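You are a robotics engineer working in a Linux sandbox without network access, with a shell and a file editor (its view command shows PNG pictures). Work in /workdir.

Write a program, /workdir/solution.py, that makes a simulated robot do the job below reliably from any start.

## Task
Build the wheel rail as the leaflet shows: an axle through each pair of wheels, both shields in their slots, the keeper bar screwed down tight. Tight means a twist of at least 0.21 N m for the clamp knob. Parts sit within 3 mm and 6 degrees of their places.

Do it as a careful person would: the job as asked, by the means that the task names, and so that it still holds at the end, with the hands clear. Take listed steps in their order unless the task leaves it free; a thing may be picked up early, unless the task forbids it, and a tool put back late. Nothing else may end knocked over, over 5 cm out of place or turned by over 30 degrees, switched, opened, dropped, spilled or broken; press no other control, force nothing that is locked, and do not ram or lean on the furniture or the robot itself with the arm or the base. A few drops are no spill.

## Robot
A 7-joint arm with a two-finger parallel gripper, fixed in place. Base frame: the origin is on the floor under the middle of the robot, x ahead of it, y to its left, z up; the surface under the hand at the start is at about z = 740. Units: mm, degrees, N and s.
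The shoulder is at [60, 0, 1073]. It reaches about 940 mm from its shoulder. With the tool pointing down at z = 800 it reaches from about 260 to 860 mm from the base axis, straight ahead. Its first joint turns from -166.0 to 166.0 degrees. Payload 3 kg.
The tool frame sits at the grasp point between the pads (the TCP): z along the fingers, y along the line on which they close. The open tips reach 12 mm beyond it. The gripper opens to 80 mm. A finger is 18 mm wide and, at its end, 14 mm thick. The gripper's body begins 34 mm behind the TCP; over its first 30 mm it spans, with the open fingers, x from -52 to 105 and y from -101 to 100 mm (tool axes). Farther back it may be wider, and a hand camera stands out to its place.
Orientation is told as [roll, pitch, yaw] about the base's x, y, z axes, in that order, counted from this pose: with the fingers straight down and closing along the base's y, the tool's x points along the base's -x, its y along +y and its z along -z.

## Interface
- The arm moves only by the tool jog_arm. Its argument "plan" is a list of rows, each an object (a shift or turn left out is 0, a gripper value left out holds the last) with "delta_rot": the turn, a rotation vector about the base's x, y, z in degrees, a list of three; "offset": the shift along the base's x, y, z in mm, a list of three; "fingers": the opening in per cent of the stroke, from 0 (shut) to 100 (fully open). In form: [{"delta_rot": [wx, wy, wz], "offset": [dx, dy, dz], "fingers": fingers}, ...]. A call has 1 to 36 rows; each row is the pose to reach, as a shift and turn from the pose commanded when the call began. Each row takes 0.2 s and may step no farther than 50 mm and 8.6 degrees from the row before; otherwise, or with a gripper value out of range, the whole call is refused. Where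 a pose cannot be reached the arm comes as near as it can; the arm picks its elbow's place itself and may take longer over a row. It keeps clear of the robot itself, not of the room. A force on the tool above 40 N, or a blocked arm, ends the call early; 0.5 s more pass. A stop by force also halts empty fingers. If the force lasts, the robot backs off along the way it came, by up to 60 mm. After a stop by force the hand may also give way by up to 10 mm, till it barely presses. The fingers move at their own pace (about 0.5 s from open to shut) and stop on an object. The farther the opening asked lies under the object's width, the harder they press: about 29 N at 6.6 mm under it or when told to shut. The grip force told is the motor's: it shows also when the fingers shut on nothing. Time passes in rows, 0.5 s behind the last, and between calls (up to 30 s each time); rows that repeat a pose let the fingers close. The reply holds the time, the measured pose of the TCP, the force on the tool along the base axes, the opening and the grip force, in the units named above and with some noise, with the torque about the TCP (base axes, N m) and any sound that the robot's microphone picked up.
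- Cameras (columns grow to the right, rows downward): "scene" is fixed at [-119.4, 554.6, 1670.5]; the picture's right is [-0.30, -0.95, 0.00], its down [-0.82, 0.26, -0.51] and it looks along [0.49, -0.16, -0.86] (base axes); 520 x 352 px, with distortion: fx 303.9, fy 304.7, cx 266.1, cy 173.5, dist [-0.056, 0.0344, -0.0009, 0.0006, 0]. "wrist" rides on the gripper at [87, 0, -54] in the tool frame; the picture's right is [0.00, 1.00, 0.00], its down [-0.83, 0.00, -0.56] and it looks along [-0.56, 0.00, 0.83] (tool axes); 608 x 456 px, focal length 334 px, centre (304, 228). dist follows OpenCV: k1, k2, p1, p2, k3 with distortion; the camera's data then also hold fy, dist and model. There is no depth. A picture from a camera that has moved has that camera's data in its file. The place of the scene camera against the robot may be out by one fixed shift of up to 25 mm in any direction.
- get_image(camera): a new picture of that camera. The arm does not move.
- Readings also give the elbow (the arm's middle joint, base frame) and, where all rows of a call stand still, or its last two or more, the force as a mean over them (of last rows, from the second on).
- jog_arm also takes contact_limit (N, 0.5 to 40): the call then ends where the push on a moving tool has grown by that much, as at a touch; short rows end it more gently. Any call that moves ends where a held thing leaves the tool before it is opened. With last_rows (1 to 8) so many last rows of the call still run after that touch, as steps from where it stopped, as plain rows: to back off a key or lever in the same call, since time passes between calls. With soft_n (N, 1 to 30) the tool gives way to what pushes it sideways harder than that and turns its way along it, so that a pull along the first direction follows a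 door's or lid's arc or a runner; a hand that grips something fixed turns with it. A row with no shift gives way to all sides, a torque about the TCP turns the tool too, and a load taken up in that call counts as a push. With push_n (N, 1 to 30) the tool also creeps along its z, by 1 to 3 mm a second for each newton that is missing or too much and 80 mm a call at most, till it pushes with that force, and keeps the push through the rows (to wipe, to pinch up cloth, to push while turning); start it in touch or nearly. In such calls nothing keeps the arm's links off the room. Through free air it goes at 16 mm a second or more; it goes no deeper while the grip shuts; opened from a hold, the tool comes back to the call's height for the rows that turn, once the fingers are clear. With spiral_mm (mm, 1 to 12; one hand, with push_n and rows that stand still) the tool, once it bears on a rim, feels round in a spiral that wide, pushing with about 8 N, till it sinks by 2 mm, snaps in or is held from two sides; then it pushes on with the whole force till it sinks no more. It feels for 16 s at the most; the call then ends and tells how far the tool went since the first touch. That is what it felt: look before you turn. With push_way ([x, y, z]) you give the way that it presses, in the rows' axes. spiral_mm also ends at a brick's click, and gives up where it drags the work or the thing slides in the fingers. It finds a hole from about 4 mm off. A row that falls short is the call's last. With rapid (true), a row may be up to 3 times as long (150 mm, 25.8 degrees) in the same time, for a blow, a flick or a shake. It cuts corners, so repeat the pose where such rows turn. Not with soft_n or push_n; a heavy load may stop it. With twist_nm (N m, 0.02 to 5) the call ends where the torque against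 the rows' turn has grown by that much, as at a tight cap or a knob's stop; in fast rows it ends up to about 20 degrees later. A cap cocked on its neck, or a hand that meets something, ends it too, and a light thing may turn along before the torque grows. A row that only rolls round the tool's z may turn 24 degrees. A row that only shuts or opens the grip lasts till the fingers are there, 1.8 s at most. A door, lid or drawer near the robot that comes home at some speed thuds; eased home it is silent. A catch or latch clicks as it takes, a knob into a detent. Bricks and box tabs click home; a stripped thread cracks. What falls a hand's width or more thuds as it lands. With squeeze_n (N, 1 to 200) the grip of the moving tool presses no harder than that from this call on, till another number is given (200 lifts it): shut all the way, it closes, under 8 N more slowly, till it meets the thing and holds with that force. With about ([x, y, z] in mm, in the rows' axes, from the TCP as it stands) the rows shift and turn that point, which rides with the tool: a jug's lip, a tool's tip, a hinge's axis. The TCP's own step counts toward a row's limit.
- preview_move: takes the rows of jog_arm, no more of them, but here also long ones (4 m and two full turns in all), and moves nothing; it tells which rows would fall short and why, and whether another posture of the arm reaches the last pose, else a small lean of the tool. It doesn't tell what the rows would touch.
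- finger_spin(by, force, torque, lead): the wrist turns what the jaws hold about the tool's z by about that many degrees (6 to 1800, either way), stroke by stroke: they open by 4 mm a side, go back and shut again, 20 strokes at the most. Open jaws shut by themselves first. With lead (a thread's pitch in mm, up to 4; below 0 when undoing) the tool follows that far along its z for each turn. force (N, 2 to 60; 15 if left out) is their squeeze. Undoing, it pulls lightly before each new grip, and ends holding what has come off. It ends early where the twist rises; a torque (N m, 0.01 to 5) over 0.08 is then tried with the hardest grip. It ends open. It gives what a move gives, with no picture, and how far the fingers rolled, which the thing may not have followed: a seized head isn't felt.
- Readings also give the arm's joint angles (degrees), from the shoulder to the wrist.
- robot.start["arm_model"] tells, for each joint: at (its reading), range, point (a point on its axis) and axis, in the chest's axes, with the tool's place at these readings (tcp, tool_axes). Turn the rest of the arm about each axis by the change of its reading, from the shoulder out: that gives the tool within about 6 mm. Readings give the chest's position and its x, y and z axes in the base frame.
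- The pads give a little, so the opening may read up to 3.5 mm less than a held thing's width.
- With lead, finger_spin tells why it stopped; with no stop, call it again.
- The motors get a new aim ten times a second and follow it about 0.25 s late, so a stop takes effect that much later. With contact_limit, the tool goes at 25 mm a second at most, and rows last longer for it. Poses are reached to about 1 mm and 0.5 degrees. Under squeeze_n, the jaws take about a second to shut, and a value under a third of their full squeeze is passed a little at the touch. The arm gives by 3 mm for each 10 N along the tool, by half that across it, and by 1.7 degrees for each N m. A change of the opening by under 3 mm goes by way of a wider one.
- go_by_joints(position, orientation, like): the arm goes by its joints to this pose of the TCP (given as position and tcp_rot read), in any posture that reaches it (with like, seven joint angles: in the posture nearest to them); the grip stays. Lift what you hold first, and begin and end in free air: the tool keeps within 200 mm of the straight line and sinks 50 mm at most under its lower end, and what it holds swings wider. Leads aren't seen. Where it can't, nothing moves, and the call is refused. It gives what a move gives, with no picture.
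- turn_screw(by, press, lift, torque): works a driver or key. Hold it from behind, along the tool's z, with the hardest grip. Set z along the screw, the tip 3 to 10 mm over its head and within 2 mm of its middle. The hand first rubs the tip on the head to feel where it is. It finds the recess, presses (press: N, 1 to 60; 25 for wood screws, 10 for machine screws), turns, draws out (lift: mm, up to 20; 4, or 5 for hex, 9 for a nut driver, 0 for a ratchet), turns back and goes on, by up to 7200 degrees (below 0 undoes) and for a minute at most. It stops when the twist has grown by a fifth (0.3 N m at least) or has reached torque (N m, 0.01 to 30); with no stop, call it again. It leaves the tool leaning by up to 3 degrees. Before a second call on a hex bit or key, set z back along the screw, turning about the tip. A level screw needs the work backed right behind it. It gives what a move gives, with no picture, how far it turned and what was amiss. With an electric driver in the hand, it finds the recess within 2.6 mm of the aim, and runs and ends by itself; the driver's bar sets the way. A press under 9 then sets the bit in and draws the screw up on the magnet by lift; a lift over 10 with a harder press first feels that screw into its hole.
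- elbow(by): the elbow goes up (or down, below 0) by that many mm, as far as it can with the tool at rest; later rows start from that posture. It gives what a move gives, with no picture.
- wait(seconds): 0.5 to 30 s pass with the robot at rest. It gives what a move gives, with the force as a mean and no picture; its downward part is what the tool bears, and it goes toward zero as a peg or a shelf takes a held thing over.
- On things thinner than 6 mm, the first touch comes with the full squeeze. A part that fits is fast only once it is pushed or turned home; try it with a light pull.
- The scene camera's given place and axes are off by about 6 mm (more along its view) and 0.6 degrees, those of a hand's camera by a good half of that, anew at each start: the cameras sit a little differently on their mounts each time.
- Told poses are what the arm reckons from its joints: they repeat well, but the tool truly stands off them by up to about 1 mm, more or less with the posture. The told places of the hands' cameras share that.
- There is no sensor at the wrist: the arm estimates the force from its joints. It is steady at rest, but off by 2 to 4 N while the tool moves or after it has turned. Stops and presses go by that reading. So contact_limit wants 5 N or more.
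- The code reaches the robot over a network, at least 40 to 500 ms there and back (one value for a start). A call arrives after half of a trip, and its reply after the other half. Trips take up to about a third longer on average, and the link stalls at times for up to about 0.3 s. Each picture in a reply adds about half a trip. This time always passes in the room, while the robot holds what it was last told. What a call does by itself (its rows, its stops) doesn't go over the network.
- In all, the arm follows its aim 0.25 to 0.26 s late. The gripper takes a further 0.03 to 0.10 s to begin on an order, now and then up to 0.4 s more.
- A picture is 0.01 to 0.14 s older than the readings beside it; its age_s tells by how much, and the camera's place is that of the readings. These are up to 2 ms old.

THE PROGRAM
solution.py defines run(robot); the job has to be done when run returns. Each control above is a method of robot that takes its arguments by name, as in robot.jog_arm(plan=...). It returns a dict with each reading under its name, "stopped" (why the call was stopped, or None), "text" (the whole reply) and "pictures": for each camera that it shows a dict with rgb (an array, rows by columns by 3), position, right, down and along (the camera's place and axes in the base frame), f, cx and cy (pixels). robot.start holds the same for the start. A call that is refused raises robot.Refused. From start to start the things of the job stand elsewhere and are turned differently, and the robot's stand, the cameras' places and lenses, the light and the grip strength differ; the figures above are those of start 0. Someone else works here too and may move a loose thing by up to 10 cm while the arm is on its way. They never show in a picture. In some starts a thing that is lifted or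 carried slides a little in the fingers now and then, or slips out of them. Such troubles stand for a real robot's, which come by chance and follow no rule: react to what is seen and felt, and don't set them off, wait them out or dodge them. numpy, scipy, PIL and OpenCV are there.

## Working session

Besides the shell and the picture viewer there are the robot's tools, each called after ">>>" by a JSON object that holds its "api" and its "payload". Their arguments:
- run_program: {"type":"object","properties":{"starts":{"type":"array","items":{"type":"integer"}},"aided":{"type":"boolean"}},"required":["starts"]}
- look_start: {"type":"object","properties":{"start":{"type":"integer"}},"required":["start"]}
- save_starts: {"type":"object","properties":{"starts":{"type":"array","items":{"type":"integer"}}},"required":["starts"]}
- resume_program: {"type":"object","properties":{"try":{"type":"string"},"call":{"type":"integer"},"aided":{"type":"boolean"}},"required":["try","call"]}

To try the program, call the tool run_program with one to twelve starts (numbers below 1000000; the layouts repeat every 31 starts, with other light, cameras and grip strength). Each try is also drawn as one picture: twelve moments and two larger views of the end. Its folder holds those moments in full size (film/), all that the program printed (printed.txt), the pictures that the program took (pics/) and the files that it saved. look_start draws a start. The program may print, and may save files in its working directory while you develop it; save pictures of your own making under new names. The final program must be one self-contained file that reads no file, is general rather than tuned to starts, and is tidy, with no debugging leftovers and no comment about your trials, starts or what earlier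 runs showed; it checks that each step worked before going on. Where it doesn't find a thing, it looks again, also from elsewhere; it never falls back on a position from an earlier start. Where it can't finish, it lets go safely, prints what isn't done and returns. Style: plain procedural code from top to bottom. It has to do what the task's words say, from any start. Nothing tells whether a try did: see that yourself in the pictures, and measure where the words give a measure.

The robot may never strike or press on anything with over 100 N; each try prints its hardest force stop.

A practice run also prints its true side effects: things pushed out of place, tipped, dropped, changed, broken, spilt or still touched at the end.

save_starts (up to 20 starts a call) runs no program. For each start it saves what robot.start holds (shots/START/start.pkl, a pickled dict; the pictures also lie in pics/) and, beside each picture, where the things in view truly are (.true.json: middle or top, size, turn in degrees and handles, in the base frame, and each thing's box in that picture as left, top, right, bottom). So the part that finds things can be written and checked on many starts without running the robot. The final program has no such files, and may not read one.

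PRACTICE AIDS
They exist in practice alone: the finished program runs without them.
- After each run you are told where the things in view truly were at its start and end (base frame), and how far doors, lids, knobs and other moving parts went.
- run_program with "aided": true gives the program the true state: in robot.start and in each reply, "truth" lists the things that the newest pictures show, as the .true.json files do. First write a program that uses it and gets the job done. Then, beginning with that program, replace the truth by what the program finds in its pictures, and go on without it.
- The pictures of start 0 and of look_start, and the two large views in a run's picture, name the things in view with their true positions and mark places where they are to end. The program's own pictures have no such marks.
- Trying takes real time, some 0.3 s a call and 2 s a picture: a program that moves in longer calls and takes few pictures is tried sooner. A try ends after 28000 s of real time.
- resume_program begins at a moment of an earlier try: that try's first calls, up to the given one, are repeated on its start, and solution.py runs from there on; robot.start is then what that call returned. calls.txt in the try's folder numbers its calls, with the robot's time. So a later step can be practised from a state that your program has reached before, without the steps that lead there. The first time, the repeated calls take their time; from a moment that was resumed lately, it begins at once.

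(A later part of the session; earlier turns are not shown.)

```bash
cd /workdir; cp /tmp/final058.py solution.py; for r in 172 173; do grep -E "pads|calibrate|rim|lowered|held (knob|keeper)|TROUBLE|gripped knob|measure knob|DONE" runs/059_start$r/log.txt | cut -c1-150; done
```

```text
14 pads 0.58 [3.00 3.27 0.53 -0.00 -0.00 -0.15]
14 pads 0.58 [3.01 3.26 0.52 -0.00 -0.00 -0.15]
34 calibrate 0.86 [484.1 479.0 740.1 0.00 -0.01 -58.7] [2.68 3.26 0.37 0.03 0.09 -0.16]
34 calibrate 0.86 [484.1 479.0 740.1 0.01 -0.01 -58.7] [2.65 3.26 0.36 0.03 0.10 -0.16]
54 lowered 0 -0.44
57 ==== DONE 1 wheel
75 lowered 0 -0.48
78 ==== DONE 2 wheel
96 lowered 0 -0.33
99 ==== DONE 3 wheel
118 lowered 0 -0.18
121 ==== DONE 4 wheel
140 lowered 0 -0.37
143 ==== DONE 5 wheel
162 lowered 0 -0.19
166 ==== DONE 6 wheel
185 lowered 0 -0.30
188 ==== DONE 7 wheel
208 lowered 0 -0.24
211 ==== DONE 8 wheel
247 ==== DONE 9 axle
283 ==== DONE 10 axle
318 ==== DONE 11 axle
352 ==== DONE 12 axle
373 rim 0.09
385 lowered 1.80 -1.21
390 ==== DONE 13 shield
412 rim 0.02
424 lowered 1.80 -1.08
429 ==== DONE 14 shield
445 held keeper 0.92 [-0.00 -0.02 -0.47] [-0.00 0.29 -0.07]
456 lowered 1.50 -0.68
461 ==== DONE 15 keeper
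465 measure knob 0.74 1.00 [-0.01 0.24 -0.00 -0.00 0.00 0.40]
468 measure knob 0.87 1.00 [-0.06 0.11 1.61 0.06 0.06 -0.11]
473 gripped knob 24.60 [0.09 0.36 0.03] [521.2 12.7 763.3 47.5 -0.00 -0.08] 25.98 True
480 held knob 0.58 [-0.00 -0.02 -0.14] [0.00 0.00 -0.02]
483 lowered 0 7.30
622 measure knob 0.91 1.00 [-0.09 -0.33 0.72 -0.00 0.00 -17.4]
622 ==== DONE 16 knob
628 measure knob 0.78 1.00 [-1.17 -0.20 -0.00 -0.00 -0.00 0.21]
630 measure knob 0.86 1.00 [0.00 0.19 -1.77 0.06 0.09 0.12]
636 gripped knob 25.00 [0.11 -0.10 0.43] [583.9 3.62 762.1 34.5 0.00 -0.10] 25.98 True
642 held knob 0.66 [-0.00 -0.04 -0.34] [-0.00 0.01 0.01]
646 lowered 0 5.61
788 measure knob 0.77 1.00 [0.26 0.06 -1.12 -0.00 0.00 -12.2]
788 ==== DONE 17 knob
15 pads 0.46 [0.60 5.11 0.64 -0.00 0.00 -0.02]
15 pads 0.46 [0.61 5.12 0.65 -0.00 0.00 -0.02]
38 calibrate 0.65 [468.0 530.4 739.0 -0.00 -0.02 -30.6] [0.91 5.42 0.34 0.26 -0.24 -0.01]
38 calibrate 0.65 [468.0 530.4 739.0 -0.00 -0.03 -30.6] [0.90 5.39 0.33 0.26 -0.24 -0.01]
59 lowered 0 -0.15
63 ==== DONE 1 wheel
82 lowered 0 0.04
85 ==== DONE 2 wheel
104 lowered 0 -0.62
108 ==== DONE 3 wheel
128 lowered 0 -0.34
132 ==== DONE 4 wheel
151 lowered 0 -0.64
154 ==== DONE 5 wheel
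166 TROUBLE the wheel has slipped out of the fingers [84.5 734.8 818.9 179.9 0.10 -66.3] 0.00
203 lowered 0 -0.53
206 ==== DONE 6 wheel
228 lowered 0 -0.20
231 ==== DONE 7 wheel
252 lowered 0 -0.42
255 ==== DONE 8 wheel
292 ==== DONE 9 axle
329 ==== DONE 10 axle
365 ==== DONE 11 axle
400 ==== DONE 12 axle
423 rim -0.11
435 lowered 1.80 4.29
443 lowered 1.20 3.79
451 lowered 2 3.89
460 lowered 3 3.69
460 TROUBLE the shield does not go into its slots [496.8 573.0 806.3 -179.8 -0.30 -30.7] 3.20
468 rim -0.21
472 lowered 0 15.79
476 lowered 0 0.09
498 TROUBLE the shield has slipped out of the fingers [335.1 373.3 807.1 180.0 0.00 -40.6] 0.00
541 rim 0.12
553 lowered 1.80 -1.18
559 ==== DONE 13 shield
581 rim -0.30
593 lowered 1.80 -1.20
599 ==== DONE 14 shield
616 held keeper 0.92 [0.00 -0.04 0.06] [-0.00 1.02 0.01]
623 lowered 1.50 10.79
631 lowered 1.20 10.79
635 lowered 2 10.59
644 lowered 3 2.79
650 ==== DONE 15 keeper
654 measure knob 0.96 1.00 [-2.12 -2.35 -0.00 -0.00 -0.00 2.40]
658 measure knob 0.85 1.00 [-0.10 -0.24 1.67 0.04 -0.10 -0.53]
664 gripped knob 24.60 [0.04 -0.44 0.22] [662.7 10.9 763.2 74.2 -0.11 -0.02] 25.98 True
670 held knob 0.46 [-0.00 -0.03 -1.17] [-0.00 -0.00 0.00]
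674 lowered 0 8.98
682 lowered 1.20 9.08
691 lowered 2 8.98
699 lowered 3 8.78
699 TROUBLE the knob does not go onto its stud [315.8 621.6 801.9 -179.9 -0.00 -0.50] 24.60
702 held knob 0.49 [-0.00 -0.03 0.02] [-0.00 -0.00 -0.00]
705 lowered 0 14.76
714 lowered 1.20 9.16
722 lowered 2 8.76
729 lowered 3 8.76
729 TROUBLE the knob does not go onto its stud [315.0 620.2 801.9 180.0 -0.10 -0.20] 24.60
732 held knob 0.37 [0.00 0.01 0.47] [-0.00 -0.00 -0.01]
738 lowered 0 5.00
744 measure knob 1.00 1.00 [-1.64 0.51 4.21 -0.00 -0.01 0.15]
748 measure knob 0.77 1.00 [-0.15 -0.40 -3.49 -0.02 0.03 -0.07]
753 gripped knob 24.80 [0.33 -0.41 0.20] [498.0 53.7 766.9 25.9 0.03 0.02] 25.98 True
760 held knob 0.51 [-0.00 -0.03 -1.80] [-0.00 -0.00 -0.00]
764 lowered 0 7.92
912 measure knob 0.75 1.00 [-0.49 -0.15 0.29 0.00 -0.00 34.2]
912 ==== DONE 16 knob
916 measure knob 0.79 1.00 [-0.17 -2.08 -0.00 -0.00 0.00 -1.97]
919 measure knob 0.82 1.00 [-1.33 0.93 -2.20 0.09 0.08 0.41]
925 gripped knob 24.80 [0.22 -0.06 0.33] [761.5 32.7 761.5 47.2 0.00 -0.12] 25.98 True
931 held knob 0.50 [-0.00 -0.02 -1.84] [-0.00 0.00 0.01]
936 lowered 0 7.55
1088 measure knob 0.72 1.00 [-0.02 0.06 -0.28 0.00 0.00 35.2]
1088 ==== DONE 17 knob
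```

```bash
cd /workdir; cat > dev/t_low.py <<'EOF'
import glob,re,os,numpy as np
for r in sorted(glob.glob('runs/03[5-9]*')+glob.glob('runs/0[4-9]*')):
    if not os.path.exists(r+'/log.txt'): continue
    kind=None;o={'shield':[], 'keeper':[], 'knob':[]};cal='';pads=''
    for l in open(r+'/log.txt'):
        w=l.split()
        if 'pads' in l: pads=w[2]
        if 'calibrate' in l: cal=w[2]+' '+w[5]
        if 'gripped' in l: kind=w[2] if l.strip().endswith('True') else None
        if 'TROUBLE' in l: kind=None
        if 'held' in l and kind in ('knob',): o[kind].append('(%s)'%w[6].strip(']'))
        if 'lowered' in l and kind in o: o[kind].append('%.1f'%float(w[3]))
    if o['keeper'] and cal: print(r[5:],pads,cal,'|',' | '.join(' '.join(v) for v in o.values()))
EOF
python dev/t_low.py
```

```text
035_start100 0.55 0.86 739.5 | -1.0 -1.0 | -0.2 | (-0.38) 6.6 (-1.20) 11.3 5.7
035_start101 0.57 0.85 739.3 | -1.1 -1.1 | -0.4 | (-0.29) 13.7 7.6 (-0.50) 6.0
035_start104 0.48 0.73 739.5 | -0.9 -0.8 | -0.5 | (-0.91) 6.4 (-1.53) 7.5
035_start108 0.53 0.86 740.2 | -1.2 -1.4 | -0.7 | (-0.48) 7.2 (0.06) 5.7
035_start112 0.52 0.82 740.6 | -1.1 -1.4 | -0.5 | (-1.93) 6.3 (-0.24) 5.8
035_start113 0.48 0.75 739.8 | -1.1 -0.8 | -0.3 | (0.35) 6.0 (0.09) 6.3
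035_start121 0.50 0.78 739.8 | -1.1 -0.7 | -0.3 | (-0.18) 6.2 (-0.19) 5.9
035_start94 0.54 0.82 739.4 | -1.5 -1.3 | -0.4 | (-0.96) 7.7 (-0.27) 6.4
035_start96 0.50 0.76 739.2 | -1.0 -0.9 | -0.7 | (-1.66) 7.7 (0.34) 6.3
035_start99 0.47 0.69 740.0 | -1.1 -1.1 | 1.6 | (1.47) 7.4 (-0.79) 6.8
036_start22 0.50 0.76 740.3 | -1.1 -1.4 | -0.6 | (-0.09) 5.9 (0.05) 6.1
036_start26 0.55 0.86 739.0 | 0.0 -1.5 | 0.5 | (-0.83) 6.2 (-0.08) 11.2 5.7
036_start5 0.56 0.83 739.6 | -1.3 -0.8 | 7.6 7.5 6.4 2.4 | (-1.25) 6.8 (2.27) 14.9 14.4 13.6 13.0
037_start0 0.42 0.68 739.5 |  | -0.8 | (-1.22) 6.6
037_start10 0.57 0.85 739.7 |  | -0.8 | (2.92) 13.5 12.2 12.5 11.8 (-1.57) 6.3
037_start13 0.47 0.69 739.2 |  | -0.3 | (9.84) 7.8 (-2.38) 6.5
037_start14 0.53 0.88 740.4 |  | -1.2 | (1.73) 11.0 5.4 (-0.74) 6.5
037_start17 0.55 0.81 740.6 |  | -1.0 | (-0.53) 6.5 (2.63) 12.1 12.4 12.4 12.1 (0.12) 6.8
037_start18 0.57 0.85 739.7 |  | -0.6 | (-0.44) 5.9
037_start2 0.56 0.88 739.7 |  | -1.0 | (-0.42) 6.6 (-0.06) 5.9
037_start4 0.44 0.71 739.4 |  | -1.4 | (-0.82) 6.7 (-1.03) 7.2
039_start126 0.43 0.67 739.7 | -0.6 -0.9 | 0.5 | (-0.03) 10.6 12.0 6.0 (4.98) 5.9
039_start128 0.48 0.71 739.6 | -0.8 -1.3 | -0.0 | (-0.48) 6.0 (-0.16) 6.3
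039_start129 0.54 0.86 740.0 | -1.1 -0.9 | -0.3 | (-0.34) 9.5 6.0 (-0.94) 13.0 6.9
039_start134 0.53 0.78 740.0 | 1.7 -0.9 | -0.6 | (0.68) 5.9 (0.65) 5.2
039_start136 0.49 0.83 740.1 | -1.3 -1.2 | -0.5 | (-1.05) 6.7 (-0.28) 6.3
039_start137 0.55 0.82 740.1 | -1.3 -1.0 | -0.6 | (-0.46) 5.9 (-1.11) 6.0
039_start138 0.54 0.83 740.0 | -1.2 -1.2 | -0.7 | (0.80) 5.8 (-0.35) 6.2
039_start140 0.51 0.79 740.3 | -1.0 -0.7 | -0.4 | (-0.71) 6.3 (-0.01) 5.6
039_start141 0.53 0.83 739.7 | -1.3 -1.3 | -0.7 | (-0.43) 5.9 (-0.66) 6.6
039_start145 0.51 0.78 739.7 | -1.1 2.6 | -1.0 | (-0.48) 6.3 (1.42) 7.1
040_start128 0.48 0.71 739.7 | -1.6 -1.1 | -0.1 | (-0.35) 5.9 (1.92) 7.1
040_start142 0.52 0.84 739.8 | -0.7 -0.7 | -1.6 | (-0.12) 7.0 (-1.33) 6.7
041_start146 0.53 0.78 739.3 | -1.5 -1.3 | -0.2 | (-0.96) 6.4 (0.68) 6.9
041_start147 0.54 0.82 740.1 | -0.8 -1.4 | -0.6 | (-0.19) 5.8 (0.09) 5.7
041_start148 0.46 0.75 739.9 | -0.9 -1.5 | 0.3 | (-0.88) 6.3 (-0.80) 5.9
041_start149 0.54 0.82 739.4 | -1.4 -0.6 | -0.5 | (-0.50) 6.2 (-0.74) 6.1
041_start150 0.54 0.78 739.5 | -1.3 -1.1 | -0.6 | (-0.88) 7.8 (-0.94) 6.7
041_start151 0.54 0.74 740.3 | -1.3 -1.5 | 1.9 | (-0.16) 12.5 6.3 (-1.20) 6.4
041_start152 0.47 0.71 739.6 | -1.4 -1.1 | -0.1 | (-0.30) 6.0 (-0.25) 5.9
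041_start153 0.55 0.85 739.9 | -1.1 -1.4 | -0.2 | (-0.37) 3.9 (-0.29) 5.8
041_start154 0.45 0.73 739.4 | -0.7 -1.1 | -0.9 | (-0.75) 6.2 (0.46) 6.4
043_start1 0.41 0.71 740.2 | -0.8 -0.7 | 0.6 | (-0.83) 6.0 (0.10) 6.5
044_start10 0.57 0.84 739.6 | -0.9 -1.0 | -0.1 | (-1.15) 6.5 (-0.97) 6.9
044_start13 0.46 0.69 739.0 | -0.9 -1.0 | 0.2 | (-1.67) 11.4 6.2 (0.05) 6.5
044_start16 0.52 0.83 739.7 | -1.5 -1.1 | 0.1 | (1.98) 6.4 (0.87) 5.8
044_start7 0.56 0.82 739.0 | -1.1 -0.9 | -0.6 | (-1.01) 6.4
044_start9 0.54 0.84 740.0 | -0.6 -1.3 | -0.5 | (6.12) 5.0 (-0.25) 6.1
045_start11 0.58 0.86 740.5 | -1.6 -1.1 | -0.1 | 
045_start14 0.53 0.88 740.4 | -1.0 -1.1 | -0.2 | 
045_start19 0.53 0.83 740.4 | -1.4 -1.2 | -1.0 | 
047_start166 0.54 0.79 739.3 | -1.1 -1.1 | -0.1 | (-1.76) 6.0 (-0.53) 6.0
054_start18 0.56 0.85 739.6 | -1.6 -0.9 | -0.9 | (-0.11) 11.1 5.9 (-0.08) 6.4
054_start7 0.56 0.82 739.0 | -1.0 | -1.1 | (-1.09) 7.0 (0.00) 6.6
059_start172 0.58 0.86 740.1 | -1.2 -1.1 | -0.7 | (-0.14) 7.3 (-0.34) 5.6
059_start173 0.46 0.65 739.0 | 4.3 3.8 3.9 3.7 -1.2 -1.2 | 10.8 10.8 10.6 2.8 | (-1.17) 9.0 9.1 9.0 8.8 (-1.80) 7.9 (-1.84) 7.5
```

```bash
cd /workdir && cmp solution.py /tmp/final058.py && wc -l solution.py && grep -n "lower_into" src/*.py && ls runs | tail -5
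```

```text
1915 solution.py
src/e_work.py:228:def lower_into(goal, rim, depth, stirs=(0, 1.2, 2, 3)):
src/e_work.py:262:            if lower_into(moved(goal, aside), rim, {'knob': 11, 'shield': 12}.get(kind, 17), [0]):
src/e_work.py:420:    if not lower_into(bring_over(wheel, the('frame'), seat @ pose(z=1.5)), 33, 24):
src/e_work.py:428:    if not lower_into(goal, feel_for_rim(goal, 19.9), 17, (1.8, 1.2, 2, 3)):
src/e_work.py:436:    if not lower_into(bring_over(keeper, the('frame'), seat @ pose(z=8)), 7.3, 4, (1.5, 1.2, 2, 3)):
src/e_work.py:574:    if not lower_into(moved(goal, -UP * THREAD_LENGTH), 5.2 + THREAD_LENGTH, 2.7):
058_start177
058_start178
058_start179
059_start172
059_start173
```

```bash
cd /workdir && cat src/e_work.py
```

```text
# ---------------------------------------------------------------- taking and setting down

LEANS = (0, 10, -10, 18, -18, 25, -25, 32, -32)
ROCKS = (0, 2, -2, 4, -4, 8, -8, 13, -13, 19, -19)
KNOB_GRIP_Z = 22
# For each part: the width between the fingers, the tool's pose on it, and how unwelcome that grip is.
# From RELAY on, the part cannot be built in with the grip, only stood up within easy reach;
# from LAY on, it can only be laid down there.
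RELAY, LAY = 1000, 2000
GRIPS = {
    'wheel': [(20, pose(z=21), 0)]
    + [(55.5, pose(yaw=90, pitch=lean) @ pose(z=3), RELAY + 2 * abs(lean - 3)) for lean in LEANS + (-40, 55)]
    + [(55.5, pose(yaw=90, pitch=lean) @ pose(z=z), LAY + z) for lean in range(63, 120, 9) for z in (3, 11)],
    'axle': [(7.3, pose(x, pitch=lean), (RELAY + abs(x)) * bool(x or lean))
             for lean in LEANS for x in (0, 12, -12, 24, -24, 36, -36)]
    + [(7.3, pose(x, z=9.3), RELAY + 100 + abs(x)) for x in (0, 30, -30, 41, -41)],
    'shield': [(3.5, pose(z=20), 0), (3.5, pose(z=27), 100)]
    + [(46, pose(x, roll=90) @ pose(z=z), LAY + z + abs(x)) for x in range(-132, 133, 22) for z in (3, 9)],
    'keeper': [(16, pose(z=35), 0), (16, pose(z=42), 200)]
    + [(21, pose(z=30, roll=roll) @ pose(z=5), RELAY) for roll in both(39)]
    + [(16, pose(x, 0, 30, roll=roll) @ pose(z=z), LAY + z + abs(x))
       for x, z, roll in grid(range(-75, 76, 25), (3, 11), (-90, 90, 180))],
    'knob': [(25, pose(z=17, pitch=lean) @ pose(z=KNOB_GRIP_Z - 17), 0) for lean in LEANS]
    + [(25, pose(side * short, 0, KNOB_GRIP_Z, pitch=side * 36), short) for short in (8, 13) for side in SIDES]
    + [(25, pose(z=17, pitch=55) @ pose(z=5), RELAY), (25, pose(z=17, pitch=145) @ pose(z=5), LAY)]
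    + [(23, pose(z=11.5, roll=roll) @ pose(z=z), LAY + z) for z in (2, 8) for roll in both(90)],
}
# How the hand may swing with a grip, and how unwelcome that is: about a round part's axis, or so that
# the part rocks into line.
SWINGS = {
    'wheel': [(pose(pitch=spin), 0) for spin in (8, -8, *range(0, 360, 15))],
    'axle': [(pose(roll=lean), 0) for lean in LEANS],
    'shield': [(pose(roll=rock), 10 * abs(rock)) for rock in ROCKS[:5]]
    + [(pose(roll=flip) @ pose(z=23 - 7.4 / np.cos(np.radians(rock)), roll=rock) @ pose(z=-15.6), 200 + 2 * rock)
       for rock in (0, 12, 24, 36, 45, 52, 58, 64) for flip in (0, 180)],
    'keeper': [(pose(z=25, roll=rock) @ pose(z=-25), 10 * abs(rock)) for rock in ROCKS],
    'knob': [(pose(z=17 + abs(rock) / 9, yaw=yaw, roll=rock) @ pose(z=-17), 10 * np.hypot(yaw, rock))
             for rock in (0, 7, -7, 13, -13, 19, -19) for yaw in (0, 15, -15)],
}
# Where a long part can lie on its side across a rack's ridges, high enough to be taken from aside.
PERCHES = ([('axle board', pose(x, y, yaw=90)) for x in (0, 44, -44) for y in (0, 20, -20)]
           + [('wheel tray', pose(x, y, yaw=90)) for x in both(44) for y in (0, 20, -20, 42, -42, 62, -62)]
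           + [('shield tray', pose(x, y)) for x in (0, 40, -40) for y in both(21)])
# How it is laid there: the keeper as near upright as the hand can lean, so that it topples on from there.
PERCH_LIES = {'shield': [pose(roll=90)], 'keeper': [pose(roll=roll) @ pose(z=-30) for roll in (15, 30, 50, 90, 140)]}


def ways_round(place, step=180):
    return [place @ pose(yaw=yaw) for yaw in range(0, 360, step)]


def lean_of(tool):
    return tilt(tool @ DOWN)


def between_pads(kind, lying, tool, depth):
    """Where across the jaws those edge points of a part lie that are between the pads, up to that depth."""
    x, y, z = apply(inv(tool) @ lying, SHAPES[kind]['edges'][:, 0]).T
    return y[(abs(x) < 9) & (z < depth)]


def best_grip(part, lying, most=np.inf):
    """The handiest grip on the part, as it lies, that the arm reaches and the hand has room for; else None.
    Where the fingertips would meet the floor the grip is lifted, as long as both pads still catch the part."""
    kind, choices = part['kind'], []
    lying = moved(lying, UP * max(0, STATE['bench'] - lowest_point([(SHAPES[kind], lying)])))
    ways = ways_round(lying, 60 if kind == 'knob' else 180)
    for (width, on_part, dislike), (swing, effort), way in product(GRIPS[kind], SWINGS[kind], ways):
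        tool = way @ swing @ on_part @ DOWN
        if dislike + effort < most and lean_of(tool) < 53:
            roll = wrap(heading(-tool[:3, 0]) - heading(tool[:3, 3] - SHOULDER) - 50)
            choices.append((dislike + effort + lean_of(tool) + abs(roll) / 50, width, tool, way, swing))
    margin = 1.1 if part['fallen'] else 0.3
    unsure = kind == 'axle' and part['fallen'] or kind == 'knob' and tilt(lying) > 20
    for cost, width, tool, way, swing in sorted(choices, key=lambda choice: choice[0]):
        span = np.max(2 * abs(between_pads(kind, lying, tool, 12)), initial=width)
        for opening in np.add(max(span - 3, width), (14, 7)) if within_reach(tool) else ():
            lift = max(0, floor_under(tool) + 1.2 - lowest_point(finger_bodies(tool, opening)))
            low = moved(tool, UP * lift)
            above, bite = low @ pose(z=-42 if width > 50 else -22), between_pads(kind, lying, low, 10)
            catches = not lift or lift < 10 + 9 * abs(tool[2, 0]) and all((s * bite > width / 4).any() for s in SIDES)
            closing = np.linspace(span, width, 4) if part['fallen'] else ()
            shuts = catches and all(all_clear(finger_bodies(low, gap), [part], -0.3) for gap in closing)
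            way_in = [low, above] + line(above, raised(above), 40)
            if shuts and all(hand_fits(step, opening, [part], margin) for step in way_in):
                shallow = not len(between_pads(kind, lying, low, 0))
                return {'tool': low, 'above': above, 'opening': opening, 'width': width, 'place': way @ swing,
                        'span': span, 'lying': way, 'final': cost < RELAY and not unsure,
                        'on floor': lift > 0 and kind in ('axle', 'shield') or kind == 'axle' and shallow}
    return None


def plan_grip(part, earlier=None):
    """The grip to take. Where room is short, an earlier plan still serves if the part lies as it assumed."""
    grip = best_grip(part, where(part))
    if not grip and not (earlier and sits_in(part, earlier['lying'], 1.5)):
        raise Blocked(f"the hand cannot get at the {part['kind']}")
    return grip or earlier


def measure_lying(part, views):
    """Measures a part that is to be taken, and first the rack that it lies in."""
    spread = {'knob': (8, 8, 8, 1, 1, 12), 'keeper': (8, 8, 6, 2, 2, 1.5),
              'axle': (3, 0.5, 0.3, 0.001, 0.001, 0.5)}.get(part['kind'], level(4, 2, 0.3))
    if part['on']:
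        measure(part['on'], views, level(6, 2))
    elif len(views) == 1:
        spread = level(8, spread[5], 6 * (part['kind'] == 'keeper') + 0.01)
    measure(part, views, any_way(part['kind'], 2.5) if part['fallen'] else spread)


def take(part, views):
    """Measures the part and grips it. Returns whether the grip will do to build it in.
    A part that is gripped askew is lifted so that it can swing into line; if it does not, it counts as wedged."""
    kind = part['kind']
    if kind in ('shield', 'keeper', 'knob'):
        views = views + [look_down_on(part)]
        measure_lying(part, views)
    grip = plan_grip(part)
    travel(raised(grip['above']), 80 if kind == 'axle' else grip['opening'])
    measure_lying(part, views + [snap()])
    grip = plan_grip(part, grip)
    if norm(turn_between(STATE['aim'], grip['above'])) > 7:
        travel(raised(grip['above']))
    path = line(STATE['aim'], grip['above'], 30) + [grip['above']]
    wary = {'contact_limit': 12} if part['fallen'] else {}
    if follow(path, [grip['opening']] * len(path), **wary):
        feel(moved(grip['tool'], -UP * 3 * grip['on floor']), 9)
    if height_over(grip['tool']) > 2:
        move(raised(grip['above'], TOOL['pose'][2, 3] + 10))
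        lose(part)
        raise Trouble(f'the fingers met something on the way to the {kind}')
    off = apply(inv(TOOL['pose']), grip['tool'][:3, 3])
    if grip['width'] > 40:
        set_fingers(0, squeeze_n=7)
    set_fingers(0, squeeze_n=200)
    skewed = grip['span'] > grip['width'] + 1.5
    if skewed:
        log('    . jammed', STATE['opening'])  #DEV
        move(moved(STATE['aim'], UP * 32), 3)
    log('gripped', kind, STATE['opening'], off, tool_numbers(grip['tool']), grip['span'], grip['final'])  #DEV
    wedged = kind in ('keeper', 'knob') and skewed and grip['width'] + 1 < STATE['opening'] < grip['span'] + 2
    if abs(STATE['opening'] - grip['width']) > 2 and not wedged:
        if skewed and STATE['opening'] > 2:
            feel(grip['tool'])
        set_fingers(grip['opening'])
        lose(part)
        raise Trouble(f'the fingers did not get the {kind}')
    in_fingers = pose(off[0], 0, off[2]) @ inv(grip['tool']) @ grip['lying' if wedged else 'place']
    part.update({'on': TOOL, 'pose': in_fingers, 'width': STATE['opening'], 'fallen': False})
    if kind == 'axle':
        starts = [in_fingers @ pose(x) for x in sorted(range(-24, 25, 3), key=abs)]
        best_fit(part, starts, [snap()], (2, 0.6, 0.3, 0.001, 0.3, 0.3), TOOL['pose'][:3, :3])
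        log('axle at', part['pose'])  #DEV
    move(moved(STATE['aim'], UP * 20), 10)
    return grip['final'] and not wedged and not (kind == 'axle' and abs(part['pose'][0, 3]) > 10)


def holding(part, place):
    """The tool's pose with which the held part is at that place."""
    return place @ inv(part['pose'])


def best_way_round(part, place, roll):
    """Of the two equal poses at a place, the one that suits the wrist best; None if there is no room."""
    if not all_clear([(SHAPES[part['kind']], place)], [thing for thing in THINGS if not thing['fallen']], 0):
        return None
    places = [p for p in ways_round(place) if hand_fits(moved(holding(part, p), UP * 4), part['width'] + 5)]
    return min(places, key=lambda p: abs(tool_numbers(holding(part, p))[3] - roll), default=None)


def measure_held(part, view):
    """Measures how the part sits in the fingers, where it may have slid."""
    spread = {'wheel': (1.2, 0.5, 1.2, 0.3, 3, 0.3) if part['width'] > 50 else (6, 0.5, 4, 0.3, 0.001, 0.3),
              'axle': (0.1, 0.5, 1.5, 0.001, 2, 0.3), 'keeper': (0.01, 0.5, 3, 0.1, 3, 0.2),
              'shield': (0.01, 0.5, 2, 0.1, 6, 0.2), 'knob': (0.05, 0.3, 2, 0.1, 0.1, 0.5)}[part['kind']]
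    axes = where(part if part['kind'] == 'knob' else TOOL)[:3, :3]
    gripped = part['pose']
    slid = [moved(gripped, -slide * TOOL['pose'][2, :3]) for slide in (0, 3, 6, 9, 12)]
    share = best_fit(part, slid, [view], spread, axes)
    log('held', part['kind'], share, (part['pose'] - gripped)[:3, 3], turn_between(gripped, part['pose']))  #DEV
    if share < 0.25:
        part['pose'] = gripped
    return share >= 0.25


def bring_over(part, support, seat, roll=90):
    """Carries the part over a seat, measures it and the support, and returns the tool's goal."""
    place = best_way_round(part, where(support) @ seat, roll)
    if place is None:
        raise Trouble(f"the hand has no room to put the {part['kind']} in")
    seat = inv(where(support)) @ place
    travel(raised(holding(part, place)))
    view = snap()
    if part['kind'] != 'shield' and not measure_held(part, view) and support is the('frame'):
        raise Trouble(f"the {part['kind']} sits askew in the fingers")
    measure(support, [view], level(5, 2))
    return holding(part, where(support) @ seat)


def height_over(goal):
    return (TOOL['pose'] - goal)[2, 3]


def descend(goal):
    """Goes down to the goal. While a fallen part is missing it may lie below, so the hand then feels its way."""
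    if not any(thing['fallen'] and thing['lost'] for thing in THINGS):
        move(goal)
    elif not feel(goal):
        raise Trouble('something lies in the way')


def feel_for_rim(goal, rim):
    """Rests the held shield beside its slots, which levels it in the fingers, and returns the
    height over the goal at which it does rest there."""
    beside = goal @ pose(y=5 * np.sign((goal - where(the('frame')))[:3, 3] @ goal[:3, 1]))
    descend(moved(beside, UP * (rim + 14)))
    if feel(moved(beside, UP * (rim - 12)), step=2):
        raise Trouble('the shield does not meet the posts')
    log('rim', height_over(goal) - rim)  #DEV
    rim = height_over(goal)
    move(moved(beside, UP * (rim + 3)))
    return rim


def lower_into(goal, rim, depth, stirs=(0, 1.2, 2, 3)):
    """Lowers the held part to the tool's goal, through an opening whose rim it meets so far above that.
    Before each try it circles by that try's stir, under a light push. Returns whether it got in so deep."""
    descend(moved(goal, UP * (rim + 3)))
    log('entry', inv(goal) @ TOOL['pose'])  #DEV
    for radius in stirs:
        if radius:
            top = min(height_over(goal) + 1.5, rim)
            follow([moved(goal, radius * min(1, 0.4 + 1.3 * t, 6 - 6 * t) * turn(UP * 1800 * t)[:, 0]
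                          + UP * (top - 3.8 * t)) for t in np.linspace(0, 1, 31)], contact_limit=14)
        feel(moved(goal, -UP), step=2 if rim < 25 else 3)
        log('lowered', radius, height_over(goal))  #DEV
        if height_over(goal) < max(rim - depth, 1.5):
            return True
    return False


def let_go(part, on, room=5):
    set_place(part, where(part), on)
    follow([raised(STATE['aim'], TOOL['pose'][2, 3])] * 3, [None, None, part['width'] + room])


def set_in_rack(part):
    """Puts the held part into the nearest free slot of its rack. Returns whether one took it."""
    kind, roll = part['kind'], tool_numbers(TOOL['pose'])[3]
    rack = the(RACKS[kind][0])
    shifts = (0, 5, -5, 10, -10, 14, -14) if kind == 'axle' else [0]
    slots = [slot @ pose(x) for x in shifts for slot in free_slots(part)]
    places = [(slot, best_way_round(part, where(rack) @ slot, roll)) for slot in slots]
    for slot in [slot for slot, place in places if place is not None and lean_of(holding(part, place)) < 42][:2]:
        goal = bring_over(part, rack, slot, roll)
        rim = feel_for_rim(goal, 16) if kind == 'shield' else 20
        across = (where(rack) @ slot)[:3, 1] * (1.8 if kind == 'wheel' else 0.9)
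        for aside in np.outer((0, 1, -1, 2, -2, 0.5, -0.5), across):
            if lower_into(moved(goal, aside), rim, {'knob': 11, 'shield': 12}.get(kind, 17), [0]):
                let_go(part, rack, 10)
                part['pose'] = slot
                return True
    return False


def free_perches(part):
    """Poses in which the long part rests on a perch, clear of all else."""
    shape = SHAPES[part['kind']]
    for lie, (rack, spot) in product(PERCH_LIES[part['kind']], PERCHES):
        for way, board in product(ways_round(where(the(rack)) @ spot), bodies(things(rack))):
            least = max(20, -lowest_point([(shape, lie)]))
            places = (way @ pose(z=least + z) @ lie for z in np.arange(0, 40, 0.5))
            place = next(place for place in places if not too_near((shape, place), board, -0.2))
< truncated lines 277-361 >
...@ DOWN
        yield from [tool] if part['kind'] == 'axle' else slants(tool)


def shoves(part):
    """Ways to bring the part to where it can be gripped, the safest first: the shut fingers' pose,
    their shift, and whether they press on it."""
    kind, lying = part['kind'], where(part)
    flat = pose(roll=90 * round(heading(lying[2, 2:0:-1]) / 90))
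    along_frame = ways_round(where(the('frame')))
    ways = [way[:3, 0] for way in ways_round(pose(yaw=heading(lying[:3, 0])), 15) + along_frame]

    @cache
    def starts(k):
        tools = presses(part) if k is None else pushes(part, ways[k])
        return [tool for tool in tools if hand_fits(tool, 0, [part])]

    @cache
    def can_grip(k, distance):
        place = moved(lying, distance * ways[k])
        return bool(best_grip(part, laid_down(kind, place, flat)[0]) or best_grip(part, place))

    manners = (False, 3), (True, 3), (False, 1), (True, 0.3)
    for distances in ((25, 45, 80, 115, 150), (200, 260, 320)):
        for (pressing, room), distance, k in product(manners, distances, range(len(ways))):
            shifts = np.outer(np.linspace(distance, 0, distance // 15 + 3), ways[k])
            if all_clear([(SHAPES[kind], moved(lying, s)) for s in shifts[:-1]], [part], -0.5 if room > 1 else -2.5):
                for tool in starts(None if pressing else k):
                    if all(hand_fits(moved(tool, shift + UP * (room - 1)), 0, [part], room) for shift in shifts):
                        if can_grip(k, distance) and can_grip(k, distance - 10):
                            yield tool, shifts[0], pressing
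                        break


def shove_free(part):
    """Pushes or drags a part that is hemmed in out into the open, each time in another way."""
    part['shoves'] += 1
    choices = list(islice(shoves(part), part['shoves']))
    if not choices:
        raise Blocked(f"the hand cannot get at the {part['kind']}")
    tool, shift, pressing = choices[-1]
    log('dragging', tool, shift, pressing)  #DEV
    approach(moved(tool, UP * 5 * pressing), 0)
    lose(part)
    if not pressing:
        feel(moved(tool, shift * (1 + 4 / norm(shift))), 12)
    elif not feel(moved(tool, -UP * 23), step=2) and abs(height_over(tool)) < 4:
        move(moved(STATE['aim'], -UP * 3))
        feel(moved(STATE['aim'], shift), 20)


# ---------------------------------------------------------------- wheels, shields and keeper

def leave_in_frame(part, room=5):
    part['placed'] = True
    let_go(part, the('frame'), room)


def put_wheel(wheel, seat):
    if not lower_into(bring_over(wheel, the('frame'), seat @ pose(z=1.5)), 33, 24):
        raise Trouble('the wheel does not go into its cradle')
    leave_in_frame(wheel)


def put_shield(shield, seat):
    """The ribs stop the fingers, so the shield slides the last bit by itself."""
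    goal = bring_over(shield, the('frame'), seat @ pose(z=8.5))
    if not lower_into(goal, feel_for_rim(goal, 19.9), 17, (1.8, 1.2, 2, 3)):
        raise Trouble('the shield does not go into its slots')
    leave_in_frame(shield)


def put_keeper(keeper, seat):
    """The keeper hides most of the frame. The wheels stop the fingers, so it slides the last bit by itself."""
    the('frame')['least share'] = 0.2
    if not lower_into(bring_over(keeper, the('frame'), seat @ pose(z=8)), 7.3, 4, (1.5, 1.2, 2, 3)):
        raise Trouble('the keeper does not go over the studs')
    leave_in_frame(keeper, 3.5)


def check_seated(part, seat):
    """Looks whether the part sits in its seat; if not, it is to be taken again."""
    kind = part['kind']
    if kind == 'wheel' and norm((STATE['aim'] - where(part))[:2, 3]) < 10:
        move(raised(STATE['aim']))
        view = snap()
    else:
        view = look_down_on(the('frame'), 275)
    part['pose'] = seat
    measure(the('frame'), [view], level(5, 2))
    measure(part, [view], level(4, 2, 4) if kind == 'wheel' else (2, 2, 4, 0.5, 1, 0.5))
    if not sits_in(part, where(the('frame')) @ seat, PLAY[kind]):
        lose(part)
        raise Trouble(f'the {kind} is not in its seat')
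    part['pose'] = seat


# ---------------------------------------------------------------- axles

# Shifts sideways and upwards for an axle that catches, and how far from its seat the fingers meet the outer rib.
NUDGES = ((0, 0), (0, -1), (1.2, 0), (-1.2, 0), (0, 1), (2.4, -0.5), (-2.4, -0.5), (0, -2), (0, 2))
RIB_STOP = 50
AXLE_SEATS = [pose(x, 0, 44.4, yaw=-90) for x in STATIONS]


def plan_axle(axle, seat):
    """Where the axle starts, in the frame's axes: from either side, its tail lifted if need be."""
    frame = where(the('frame'))
    for lift, home in product((0, 3, 5), ways_round(seat)):
        start = home @ pose(x=34, pitch=-lift) @ pose(x=46)
        place = best_way_round(axle, frame @ start, 0)
        if place is not None and all_clear([(SHAPES['axle'], place)], things('frame', 'wheel', 'axle'), 1):
            return inv(frame) @ place, lift
    raise Trouble('there is no room beside the frame to push the axle in')


def axle_home(axle, seat):
    """The axle's seat, with its x towards the side that the axle comes from."""
    return max(ways_round(where(the('frame')) @ seat), key=lambda home: (inv(home) @ where(axle))[0, 3])


def slide_axle(axle, home, lift=0):
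    """Slides the held axle in till the fingers are at the rib, shifting it a little where it catches.
    Returns whether it went in."""
    start = STATE['aim']
    flat = moved(start, 0, home[:3, 1] * lift)
    on_axle = apply(flat, axle['pose'][:3, 3] * [0, 1, 1])
    end = moved(flat, apply(home, (RIB_STOP, 0, 0)) - on_axle)
    for aside, up in NUDGES:
        nudge = home[:3, 1] * aside + UP * up
        if lift:
            feel(moved(start, nudge - home[:3, 0] * 12), 12)
        feel(moved(end, nudge), 12)
        short = (TOOL['pose'] - end)[:3, 3] @ home[:3, 0]
        log('axle in', aside, up, short)  #DEV
        if short < 3:
            return True
        move(start if lift else moved(end, home[:3, 0] * (short + 5)), 5)
    return False


def put_axle(axle, seat):
    """Slides the axle in from the side, through the first wheel of its pair."""
    gripped, (start, lift) = axle['pose'], plan_axle(axle, seat)
    goal = bring_over(axle, the('frame'), start, 0)
    if not sits_in(axle, TOOL['pose'] @ gripped, 2):
        raise Trouble('the axle has slid in the fingers')
    descend(moved(goal, UP * 13))
    feel(goal)
    if not slide_axle(axle, axle_home(axle, seat), lift):
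        move(goal, 5)
        raise Trouble('the axle does not go into the first wheel')
    leave_in_frame(axle, 8)


def push_axle_home(axle, seat):
    """Takes the axle by its tail to lead it through the second wheel, then pushes on its end."""
    home = axle_home(axle, seat)
    facing = min((way @ DOWN for way in ways_round(home)), key=lambda tool: (
        not hand_fits(moved(tool, home[:3, 0] * 75), 15, [axle]), norm(turn_between(STATE['aim'], tool))))

    def at(distance, up=0):
        return moved(facing, home[:3, 0] * distance + UP * up)

    def out(place):
        return (inv(home) @ place)[0, 3]

    tail = out(where(axle)) + 46
    approach(at(max(tail - 14, RIB_STOP)), 15)
    if tail > 70:
        set_fingers(0)
        if abs(STATE['opening'] - axle['width']) > 2:
            lose(axle)
            raise Trouble("the fingers did not get the axle's tail")
        axle['on'], axle['pose'] = TOOL, inv(at(tail - 14)) @ home @ pose(x=tail - 46)
        if not slide_axle(axle, home):
            axle['placed'] = False
            move(at(113), 5)
            raise Trouble('the axle does not go into the second wheel')
        let_go(axle, the('frame'), 8)
    move(at(out(where(axle)) + 60))
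    set_fingers(0)
    feel(at(54.8, 2), 15)
    short = out(TOOL['pose']) - 54.8
    log('axle home', short)  #DEV
    set_place(axle, home @ pose(x=short), the('frame'))
    move(at(59 + short, 2))
    if short > 1.5:
        raise Trouble('the axle does not go home')


def check_axles(side):
    """Pushes home any axle that a knock has shifted out to that side, into the way of the shield."""
    view = look_down_on(the('frame'), 275)
    measure(the('frame'), [view], level(5, 2))
    for axle in things('axle'):
        seat = min(AXLE_SEATS, key=lambda seat: norm((seat - axle['pose'])[:3, 3]))
        best_fit(axle, [pose(y=side * out) @ seat for out in range(0, 21, 4)], [view],
                 (3, 0.5, 0.5, 0.01, 0.01, 0.01), where(axle)[:3, :3])
        log('axle check', inv(seat) @ axle['pose'])  #DEV
        if side * axle['pose'][1, 3] > 1.5:
            push_axle_home(axle, seat)


# ---------------------------------------------------------------- knobs

THREAD_PITCH = 1.0
THREAD_LENGTH = 6.1


def put_knob(knob, seat):
    """Sets the knob on its stud and starts the thread with a sixth of a turn."""
    goal = bring_over(knob, the('frame'), seat @ pose(z=THREAD_LENGTH, yaw=30), 120)
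    if not lower_into(moved(goal, -UP * THREAD_LENGTH), 5.2 + THREAD_LENGTH, 2.7):
        raise Trouble('the knob does not go onto its stud')
    place = STATE['aim'] @ knob['pose']
    stroke = [holding(knob, place @ pose(yaw=-angle)) for angle in np.linspace(7.5, 60, 8)]
    knob['strokes'] = 0
    if all(hand_fits(moved(tool, UP * 4), knob['width']) for tool in stroke):
        follow(stroke)
        knob['strokes'] = 1
    log('first stroke', knob['strokes'])  #DEV
    leave_in_frame(knob, 12)


def tighten_knob(knob, seat):
    """Turns the knob home in sixths of a turn, as wider strokes would meet the keeper's leg.
    It is tight when it stands against the full grip, so that its lobes force the jaws apart."""
    tools = [place @ DOWN for place in ways_round(where(the('frame')) @ seat @ pose(z=KNOB_GRIP_Z, yaw=30))]
    start = min(tools, key=lambda tool: abs(tool_numbers(tool)[3] - 120))

    def at(*angles):
        gap = max(0, THREAD_LENGTH - THREAD_PITCH * knob['strokes'] / 6)
        return [moved(start, UP * gap, -UP * angle) for angle in angles]

    new_grip, openings = (60, 60, 40, 20, 0, 0, 0), [None] + [37] * 5 + [0]
    approach(at(60)[0], 37)
    if 'FAST' in globals(): return  #DEV
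    while knob['strokes'] + 3 <= 6 * (THREAD_LENGTH - 0.8) / THREAD_PITCH:
        knob['strokes'] += 3
        follow(3 * at(*new_grip, 20, 40, 60), 3 * (openings + [0] * 3))
        log('spun', knob['strokes'], STATE['opening'])  #DEV
        if abs(STATE['opening'] - knob['width']) > 1.2:
            break
    tight = False
    while not tight and knob['strokes'] < 70 and STATE['opening'] > 20:
        knob['strokes'] += 1
        follow(at(*new_grip), openings)
        for angle in (20, 40, 60):
            before = STATE['opening']
            follow(at(angle - 13, angle - 6, angle))
            log('turned', knob['strokes'], angle, STATE['opening'], STATE['reply']['torque'][2])  #DEV
            tight = STATE['opening'] > max(before + 0.4, knob['width'] + 1.2)
            if tight:
                break
    let_go(knob, the('frame'), 12)
    log('released', STATE['reply']['torque'][2])  #DEV
    knob['pose'] = seat
    view = look_down_on(knob, 200)
    measure(the('frame'), [view], level(5, 2))
    measure(knob, [view], level(1.5, 12, 7))
    if not tight:
        knob.update({'strokes': 40, 'placed': (knob['pose'] - seat)[2, 3] < THREAD_LENGTH - 1})
        raise Trouble('the knob does not get tight')


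# ---------------------------------------------------------------- the job

# In the leaflet's order: the part, its seat in the frame, how it is put there, and how that is finished or checked.
STEPS = ([('wheel', pose(x, y, 43.3), put_wheel, check_seated) for x in STATIONS for y in (19.8, -19.8)]
         + [('axle', seat, put_axle, push_axle_home) for seat in AXLE_SEATS]
         + [('shield', pose(0, y, 35), put_shield, check_seated) for y in (50.55, -50.55)]
         + [('keeper', pose(z=28.7), put_keeper, check_seated)]
         + [('knob', pose(x, 0, 33.2), put_knob, tighten_knob) for x in both(STUD_X)])


def do_step(robot, kind, seat, put, finish):
    """Builds one part in, going on after any trouble from the state that it left. Returns whether it is in."""
    frame, rack = the('frame'), the(RACKS[kind][0])
    first = where(frame)[:3, 3] if kind == 'shield' else SHOULDER
    parts = 2 * sorted((thing for thing in things(kind) if not thing['placed']),
                       key=lambda thing: (not known(thing), norm(where(thing)[:3, 3] - first)))
    for attempt in range(12):
        part = parts[0]
        try:
            find([frame, rack])
            if held() and (kind in ('axle', 'shield') or attempt % 2 == 0):
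                set_down(part)
                if kind == 'shield':
                    check_axles(np.sign(seat[1, 3]))
                parts.sort(key=known)
                part = parts[0]
            views = seek(part, [where(frame) @ seat]) if part['lost'] or part['fallen'] else []
            if views and sits_in(part, where(frame) @ seat, PLAY[kind]):
                set_place(part, where(part), frame)
                part.update({'placed': True, 'fallen': False})
            if part['fallen'] and not best_grip(part, where(part)):
                if len(parts) > parts.count(part) > 1 and not too_near(*bodies([part, frame]), 25):
                    raise Blocked(f'the {kind} is hemmed in')
                shove_free(part)
                continue
            if not part['placed']:
                if not held() and not take(part, views):
                    set_down(part)
                    continue
                put(part, seat)
            finish(part, seat)
            return True
        except (Trouble, robot.Refused) as trouble:
            print(f'Trouble: {trouble}.')
            log('TROUBLE', trouble, TOOL['pose'], STATE['opening']); snap()  #DEV
            if isinstance(trouble, Blocked) and not held() and not part['placed']:
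                parts.remove(part)
            if not parts or STATE['mishaps'] > 5:
                break
    return False


def clear_hand(robot):
    """Sets down what the hand may hold, and lifts it clear of the work."""
    for part in held():
        try:
            set_down(part)
        except (Trouble, robot.Refused):
            set_place(part, where(part), None)
            feel(moved(STATE['aim'], UP * (STATE['bench'] - STATE['aim'][2, 3])))
            set_fingers(part['width'] + 10)
    move(raised(STATE['aim'], 960))


def run(robot):
    done = 0
    try:
        if 'RESUME' in globals(): done = resume(robot)  #DEV
        begin(robot)
        find_everything()
        while done < len(STEPS) and do_step(robot, *STEPS[done]):
            done += 1
            log('==== DONE', done, STEPS[done - 1][0])  #DEV
        clear_hand(robot)
    except (Trouble, robot.Refused) as trouble:
        print(f'Trouble: {trouble}.')
    missing = [step[0] for step in STEPS[done:]]
    print('Not built in: ' + ', '.join(missing) if missing else 'The wheel rail is built.')
```

```bash
cd /workdir && cat dev/t_low.py; python dev/t_low.py 2>&1 | tail -30; grep -n "lowered\|TROUBLE\|DONE\|rim" runs/059_start173/printed.txt | tail -60
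```

```text
import glob,re,os,numpy as np
for r in sorted(glob.glob('runs/03[5-9]*')+glob.glob('runs/0[4-9]*')):
    if not os.path.exists(r+'/log.txt'): continue
    kind=None;o={'shield':[], 'keeper':[], 'knob':[]};cal='';pads=''
    for l in open(r+'/log.txt'):
        w=l.split()
        if 'pads' in l: pads=w[2]
        if 'calibrate' in l: cal=w[2]+' '+w[5]
        if 'gripped' in l: kind=w[2] if l.strip().endswith('True') else None
        if 'TROUBLE' in l: kind=None
        if 'held' in l and kind in ('knob',): o[kind].append('(%s)'%w[6].strip(']'))
        if 'lowered' in l and kind in o: o[kind].append('%.1f'%float(w[3]))
    if o['keeper'] and cal: print(r[5:],pads,cal,'|',' | '.join(' '.join(v) for v in o.values()))
039_start137 0.55 0.82 740.1 | -1.3 -1.0 | -0.6 | (-0.46) 5.9 (-1.11) 6.0
039_start138 0.54 0.83 740.0 | -1.2 -1.2 | -0.7 | (0.80) 5.8 (-0.35) 6.2
039_start140 0.51 0.79 740.3 | -1.0 -0.7 | -0.4 | (-0.71) 6.3 (-0.01) 5.6
039_start141 0.53 0.83 739.7 | -1.3 -1.3 | -0.7 | (-0.43) 5.9 (-0.66) 6.6
039_start145 0.51 0.78 739.7 | -1.1 2.6 | -1.0 | (-0.48) 6.3 (1.42) 7.1
040_start128 0.48 0.71 739.7 | -1.6 -1.1 | -0.1 | (-0.35) 5.9 (1.92) 7.1
040_start142 0.52 0.84 739.8 | -0.7 -0.7 | -1.6 | (-0.12) 7.0 (-1.33) 6.7
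041_start146 0.53 0.78 739.3 | -1.5 -1.3 | -0.2 | (-0.96) 6.4 (0.68) 6.9
041_start147 0.54 0.82 740.1 | -0.8 -1.4 | -0.6 | (-0.19) 5.8 (0.09) 5.7
041_start148 0.46 0.75 739.9 | -0.9 -1.5 | 0.3 | (-0.88) 6.3 (-0.80) 5.9
041_start149 0.54 0.82 739.4 | -1.4 -0.6 | -0.5 | (-0.50) 6.2 (-0.74) 6.1
041_start150 0.54 0.78 739.5 | -1.3 -1.1 | -0.6 | (-0.88) 7.8 (-0.94) 6.7
041_start151 0.54 0.74 740.3 | -1.3 -1.5 | 1.9 | (-0.16) 12.5 6.3 (-1.20) 6.4
041_start152 0.47 0.71 739.6 | -1.4 -1.1 | -0.1 | (-0.30) 6.0 (-0.25) 5.9
041_start153 0.55 0.85 739.9 | -1.1 -1.4 | -0.2 | (-0.37) 3.9 (-0.29) 5.8
041_start154 0.45 0.73 739.4 | -0.7 -1.1 | -0.9 | (-0.75) 6.2 (0.46) 6.4
043_start1 0.41 0.71 740.2 | -0.8 -0.7 | 0.6 | (-0.83) 6.0 (0.10) 6.5
044_start10 0.57 0.84 739.6 | -0.9 -1.0 | -0.1 | (-1.15) 6.5 (-0.97) 6.9
044_start13 0.46 0.69 739.0 | -0.9 -1.0 | 0.2 | (-1.67) 11.4 6.2 (0.05) 6.5
044_start16 0.52 0.83 739.7 | -1.5 -1.1 | 0.1 | (1.98) 6.4 (0.87) 5.8
044_start7 0.56 0.82 739.0 | -1.1 -0.9 | -0.6 | (-1.01) 6.4
044_start9 0.54 0.84 740.0 | -0.6 -1.3 | -0.5 | (6.12) 5.0 (-0.25) 6.1
045_start11 0.58 0.86 740.5 | -1.6 -1.1 | -0.1 | 
045_start14 0.53 0.88 740.4 | -1.0 -1.1 | -0.2 | 
045_start19 0.53 0.83 740.4 | -1.4 -1.2 | -1.0 | 
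047_start166 0.54 0.79 739.3 | -1.1 -1.1 | -0.1 | (-1.76) 6.0 (-0.53) 6.0
054_start18 0.56 0.85 739.6 | -1.6 -0.9 | -0.9 | (-0.11) 11.1 5.9 (-0.08) 6.4
054_start7 0.56 0.82 739.0 | -1.0 | -1.1 | (-1.09) 7.0 (0.00) 6.6
059_start172 0.58 0.86 740.1 | -1.2 -1.1 | -0.7 | (-0.14) 7.3 (-0.34) 5.6
059_start173 0.46 0.65 739.0 | 4.3 3.8 3.9 3.7 -1.2 -1.2 | 10.8 10.8 10.6 2.8 | (-1.17) 9.0 9.1 9.0 8.8 (-1.80) 7.9 (-1.84) 7.5
```

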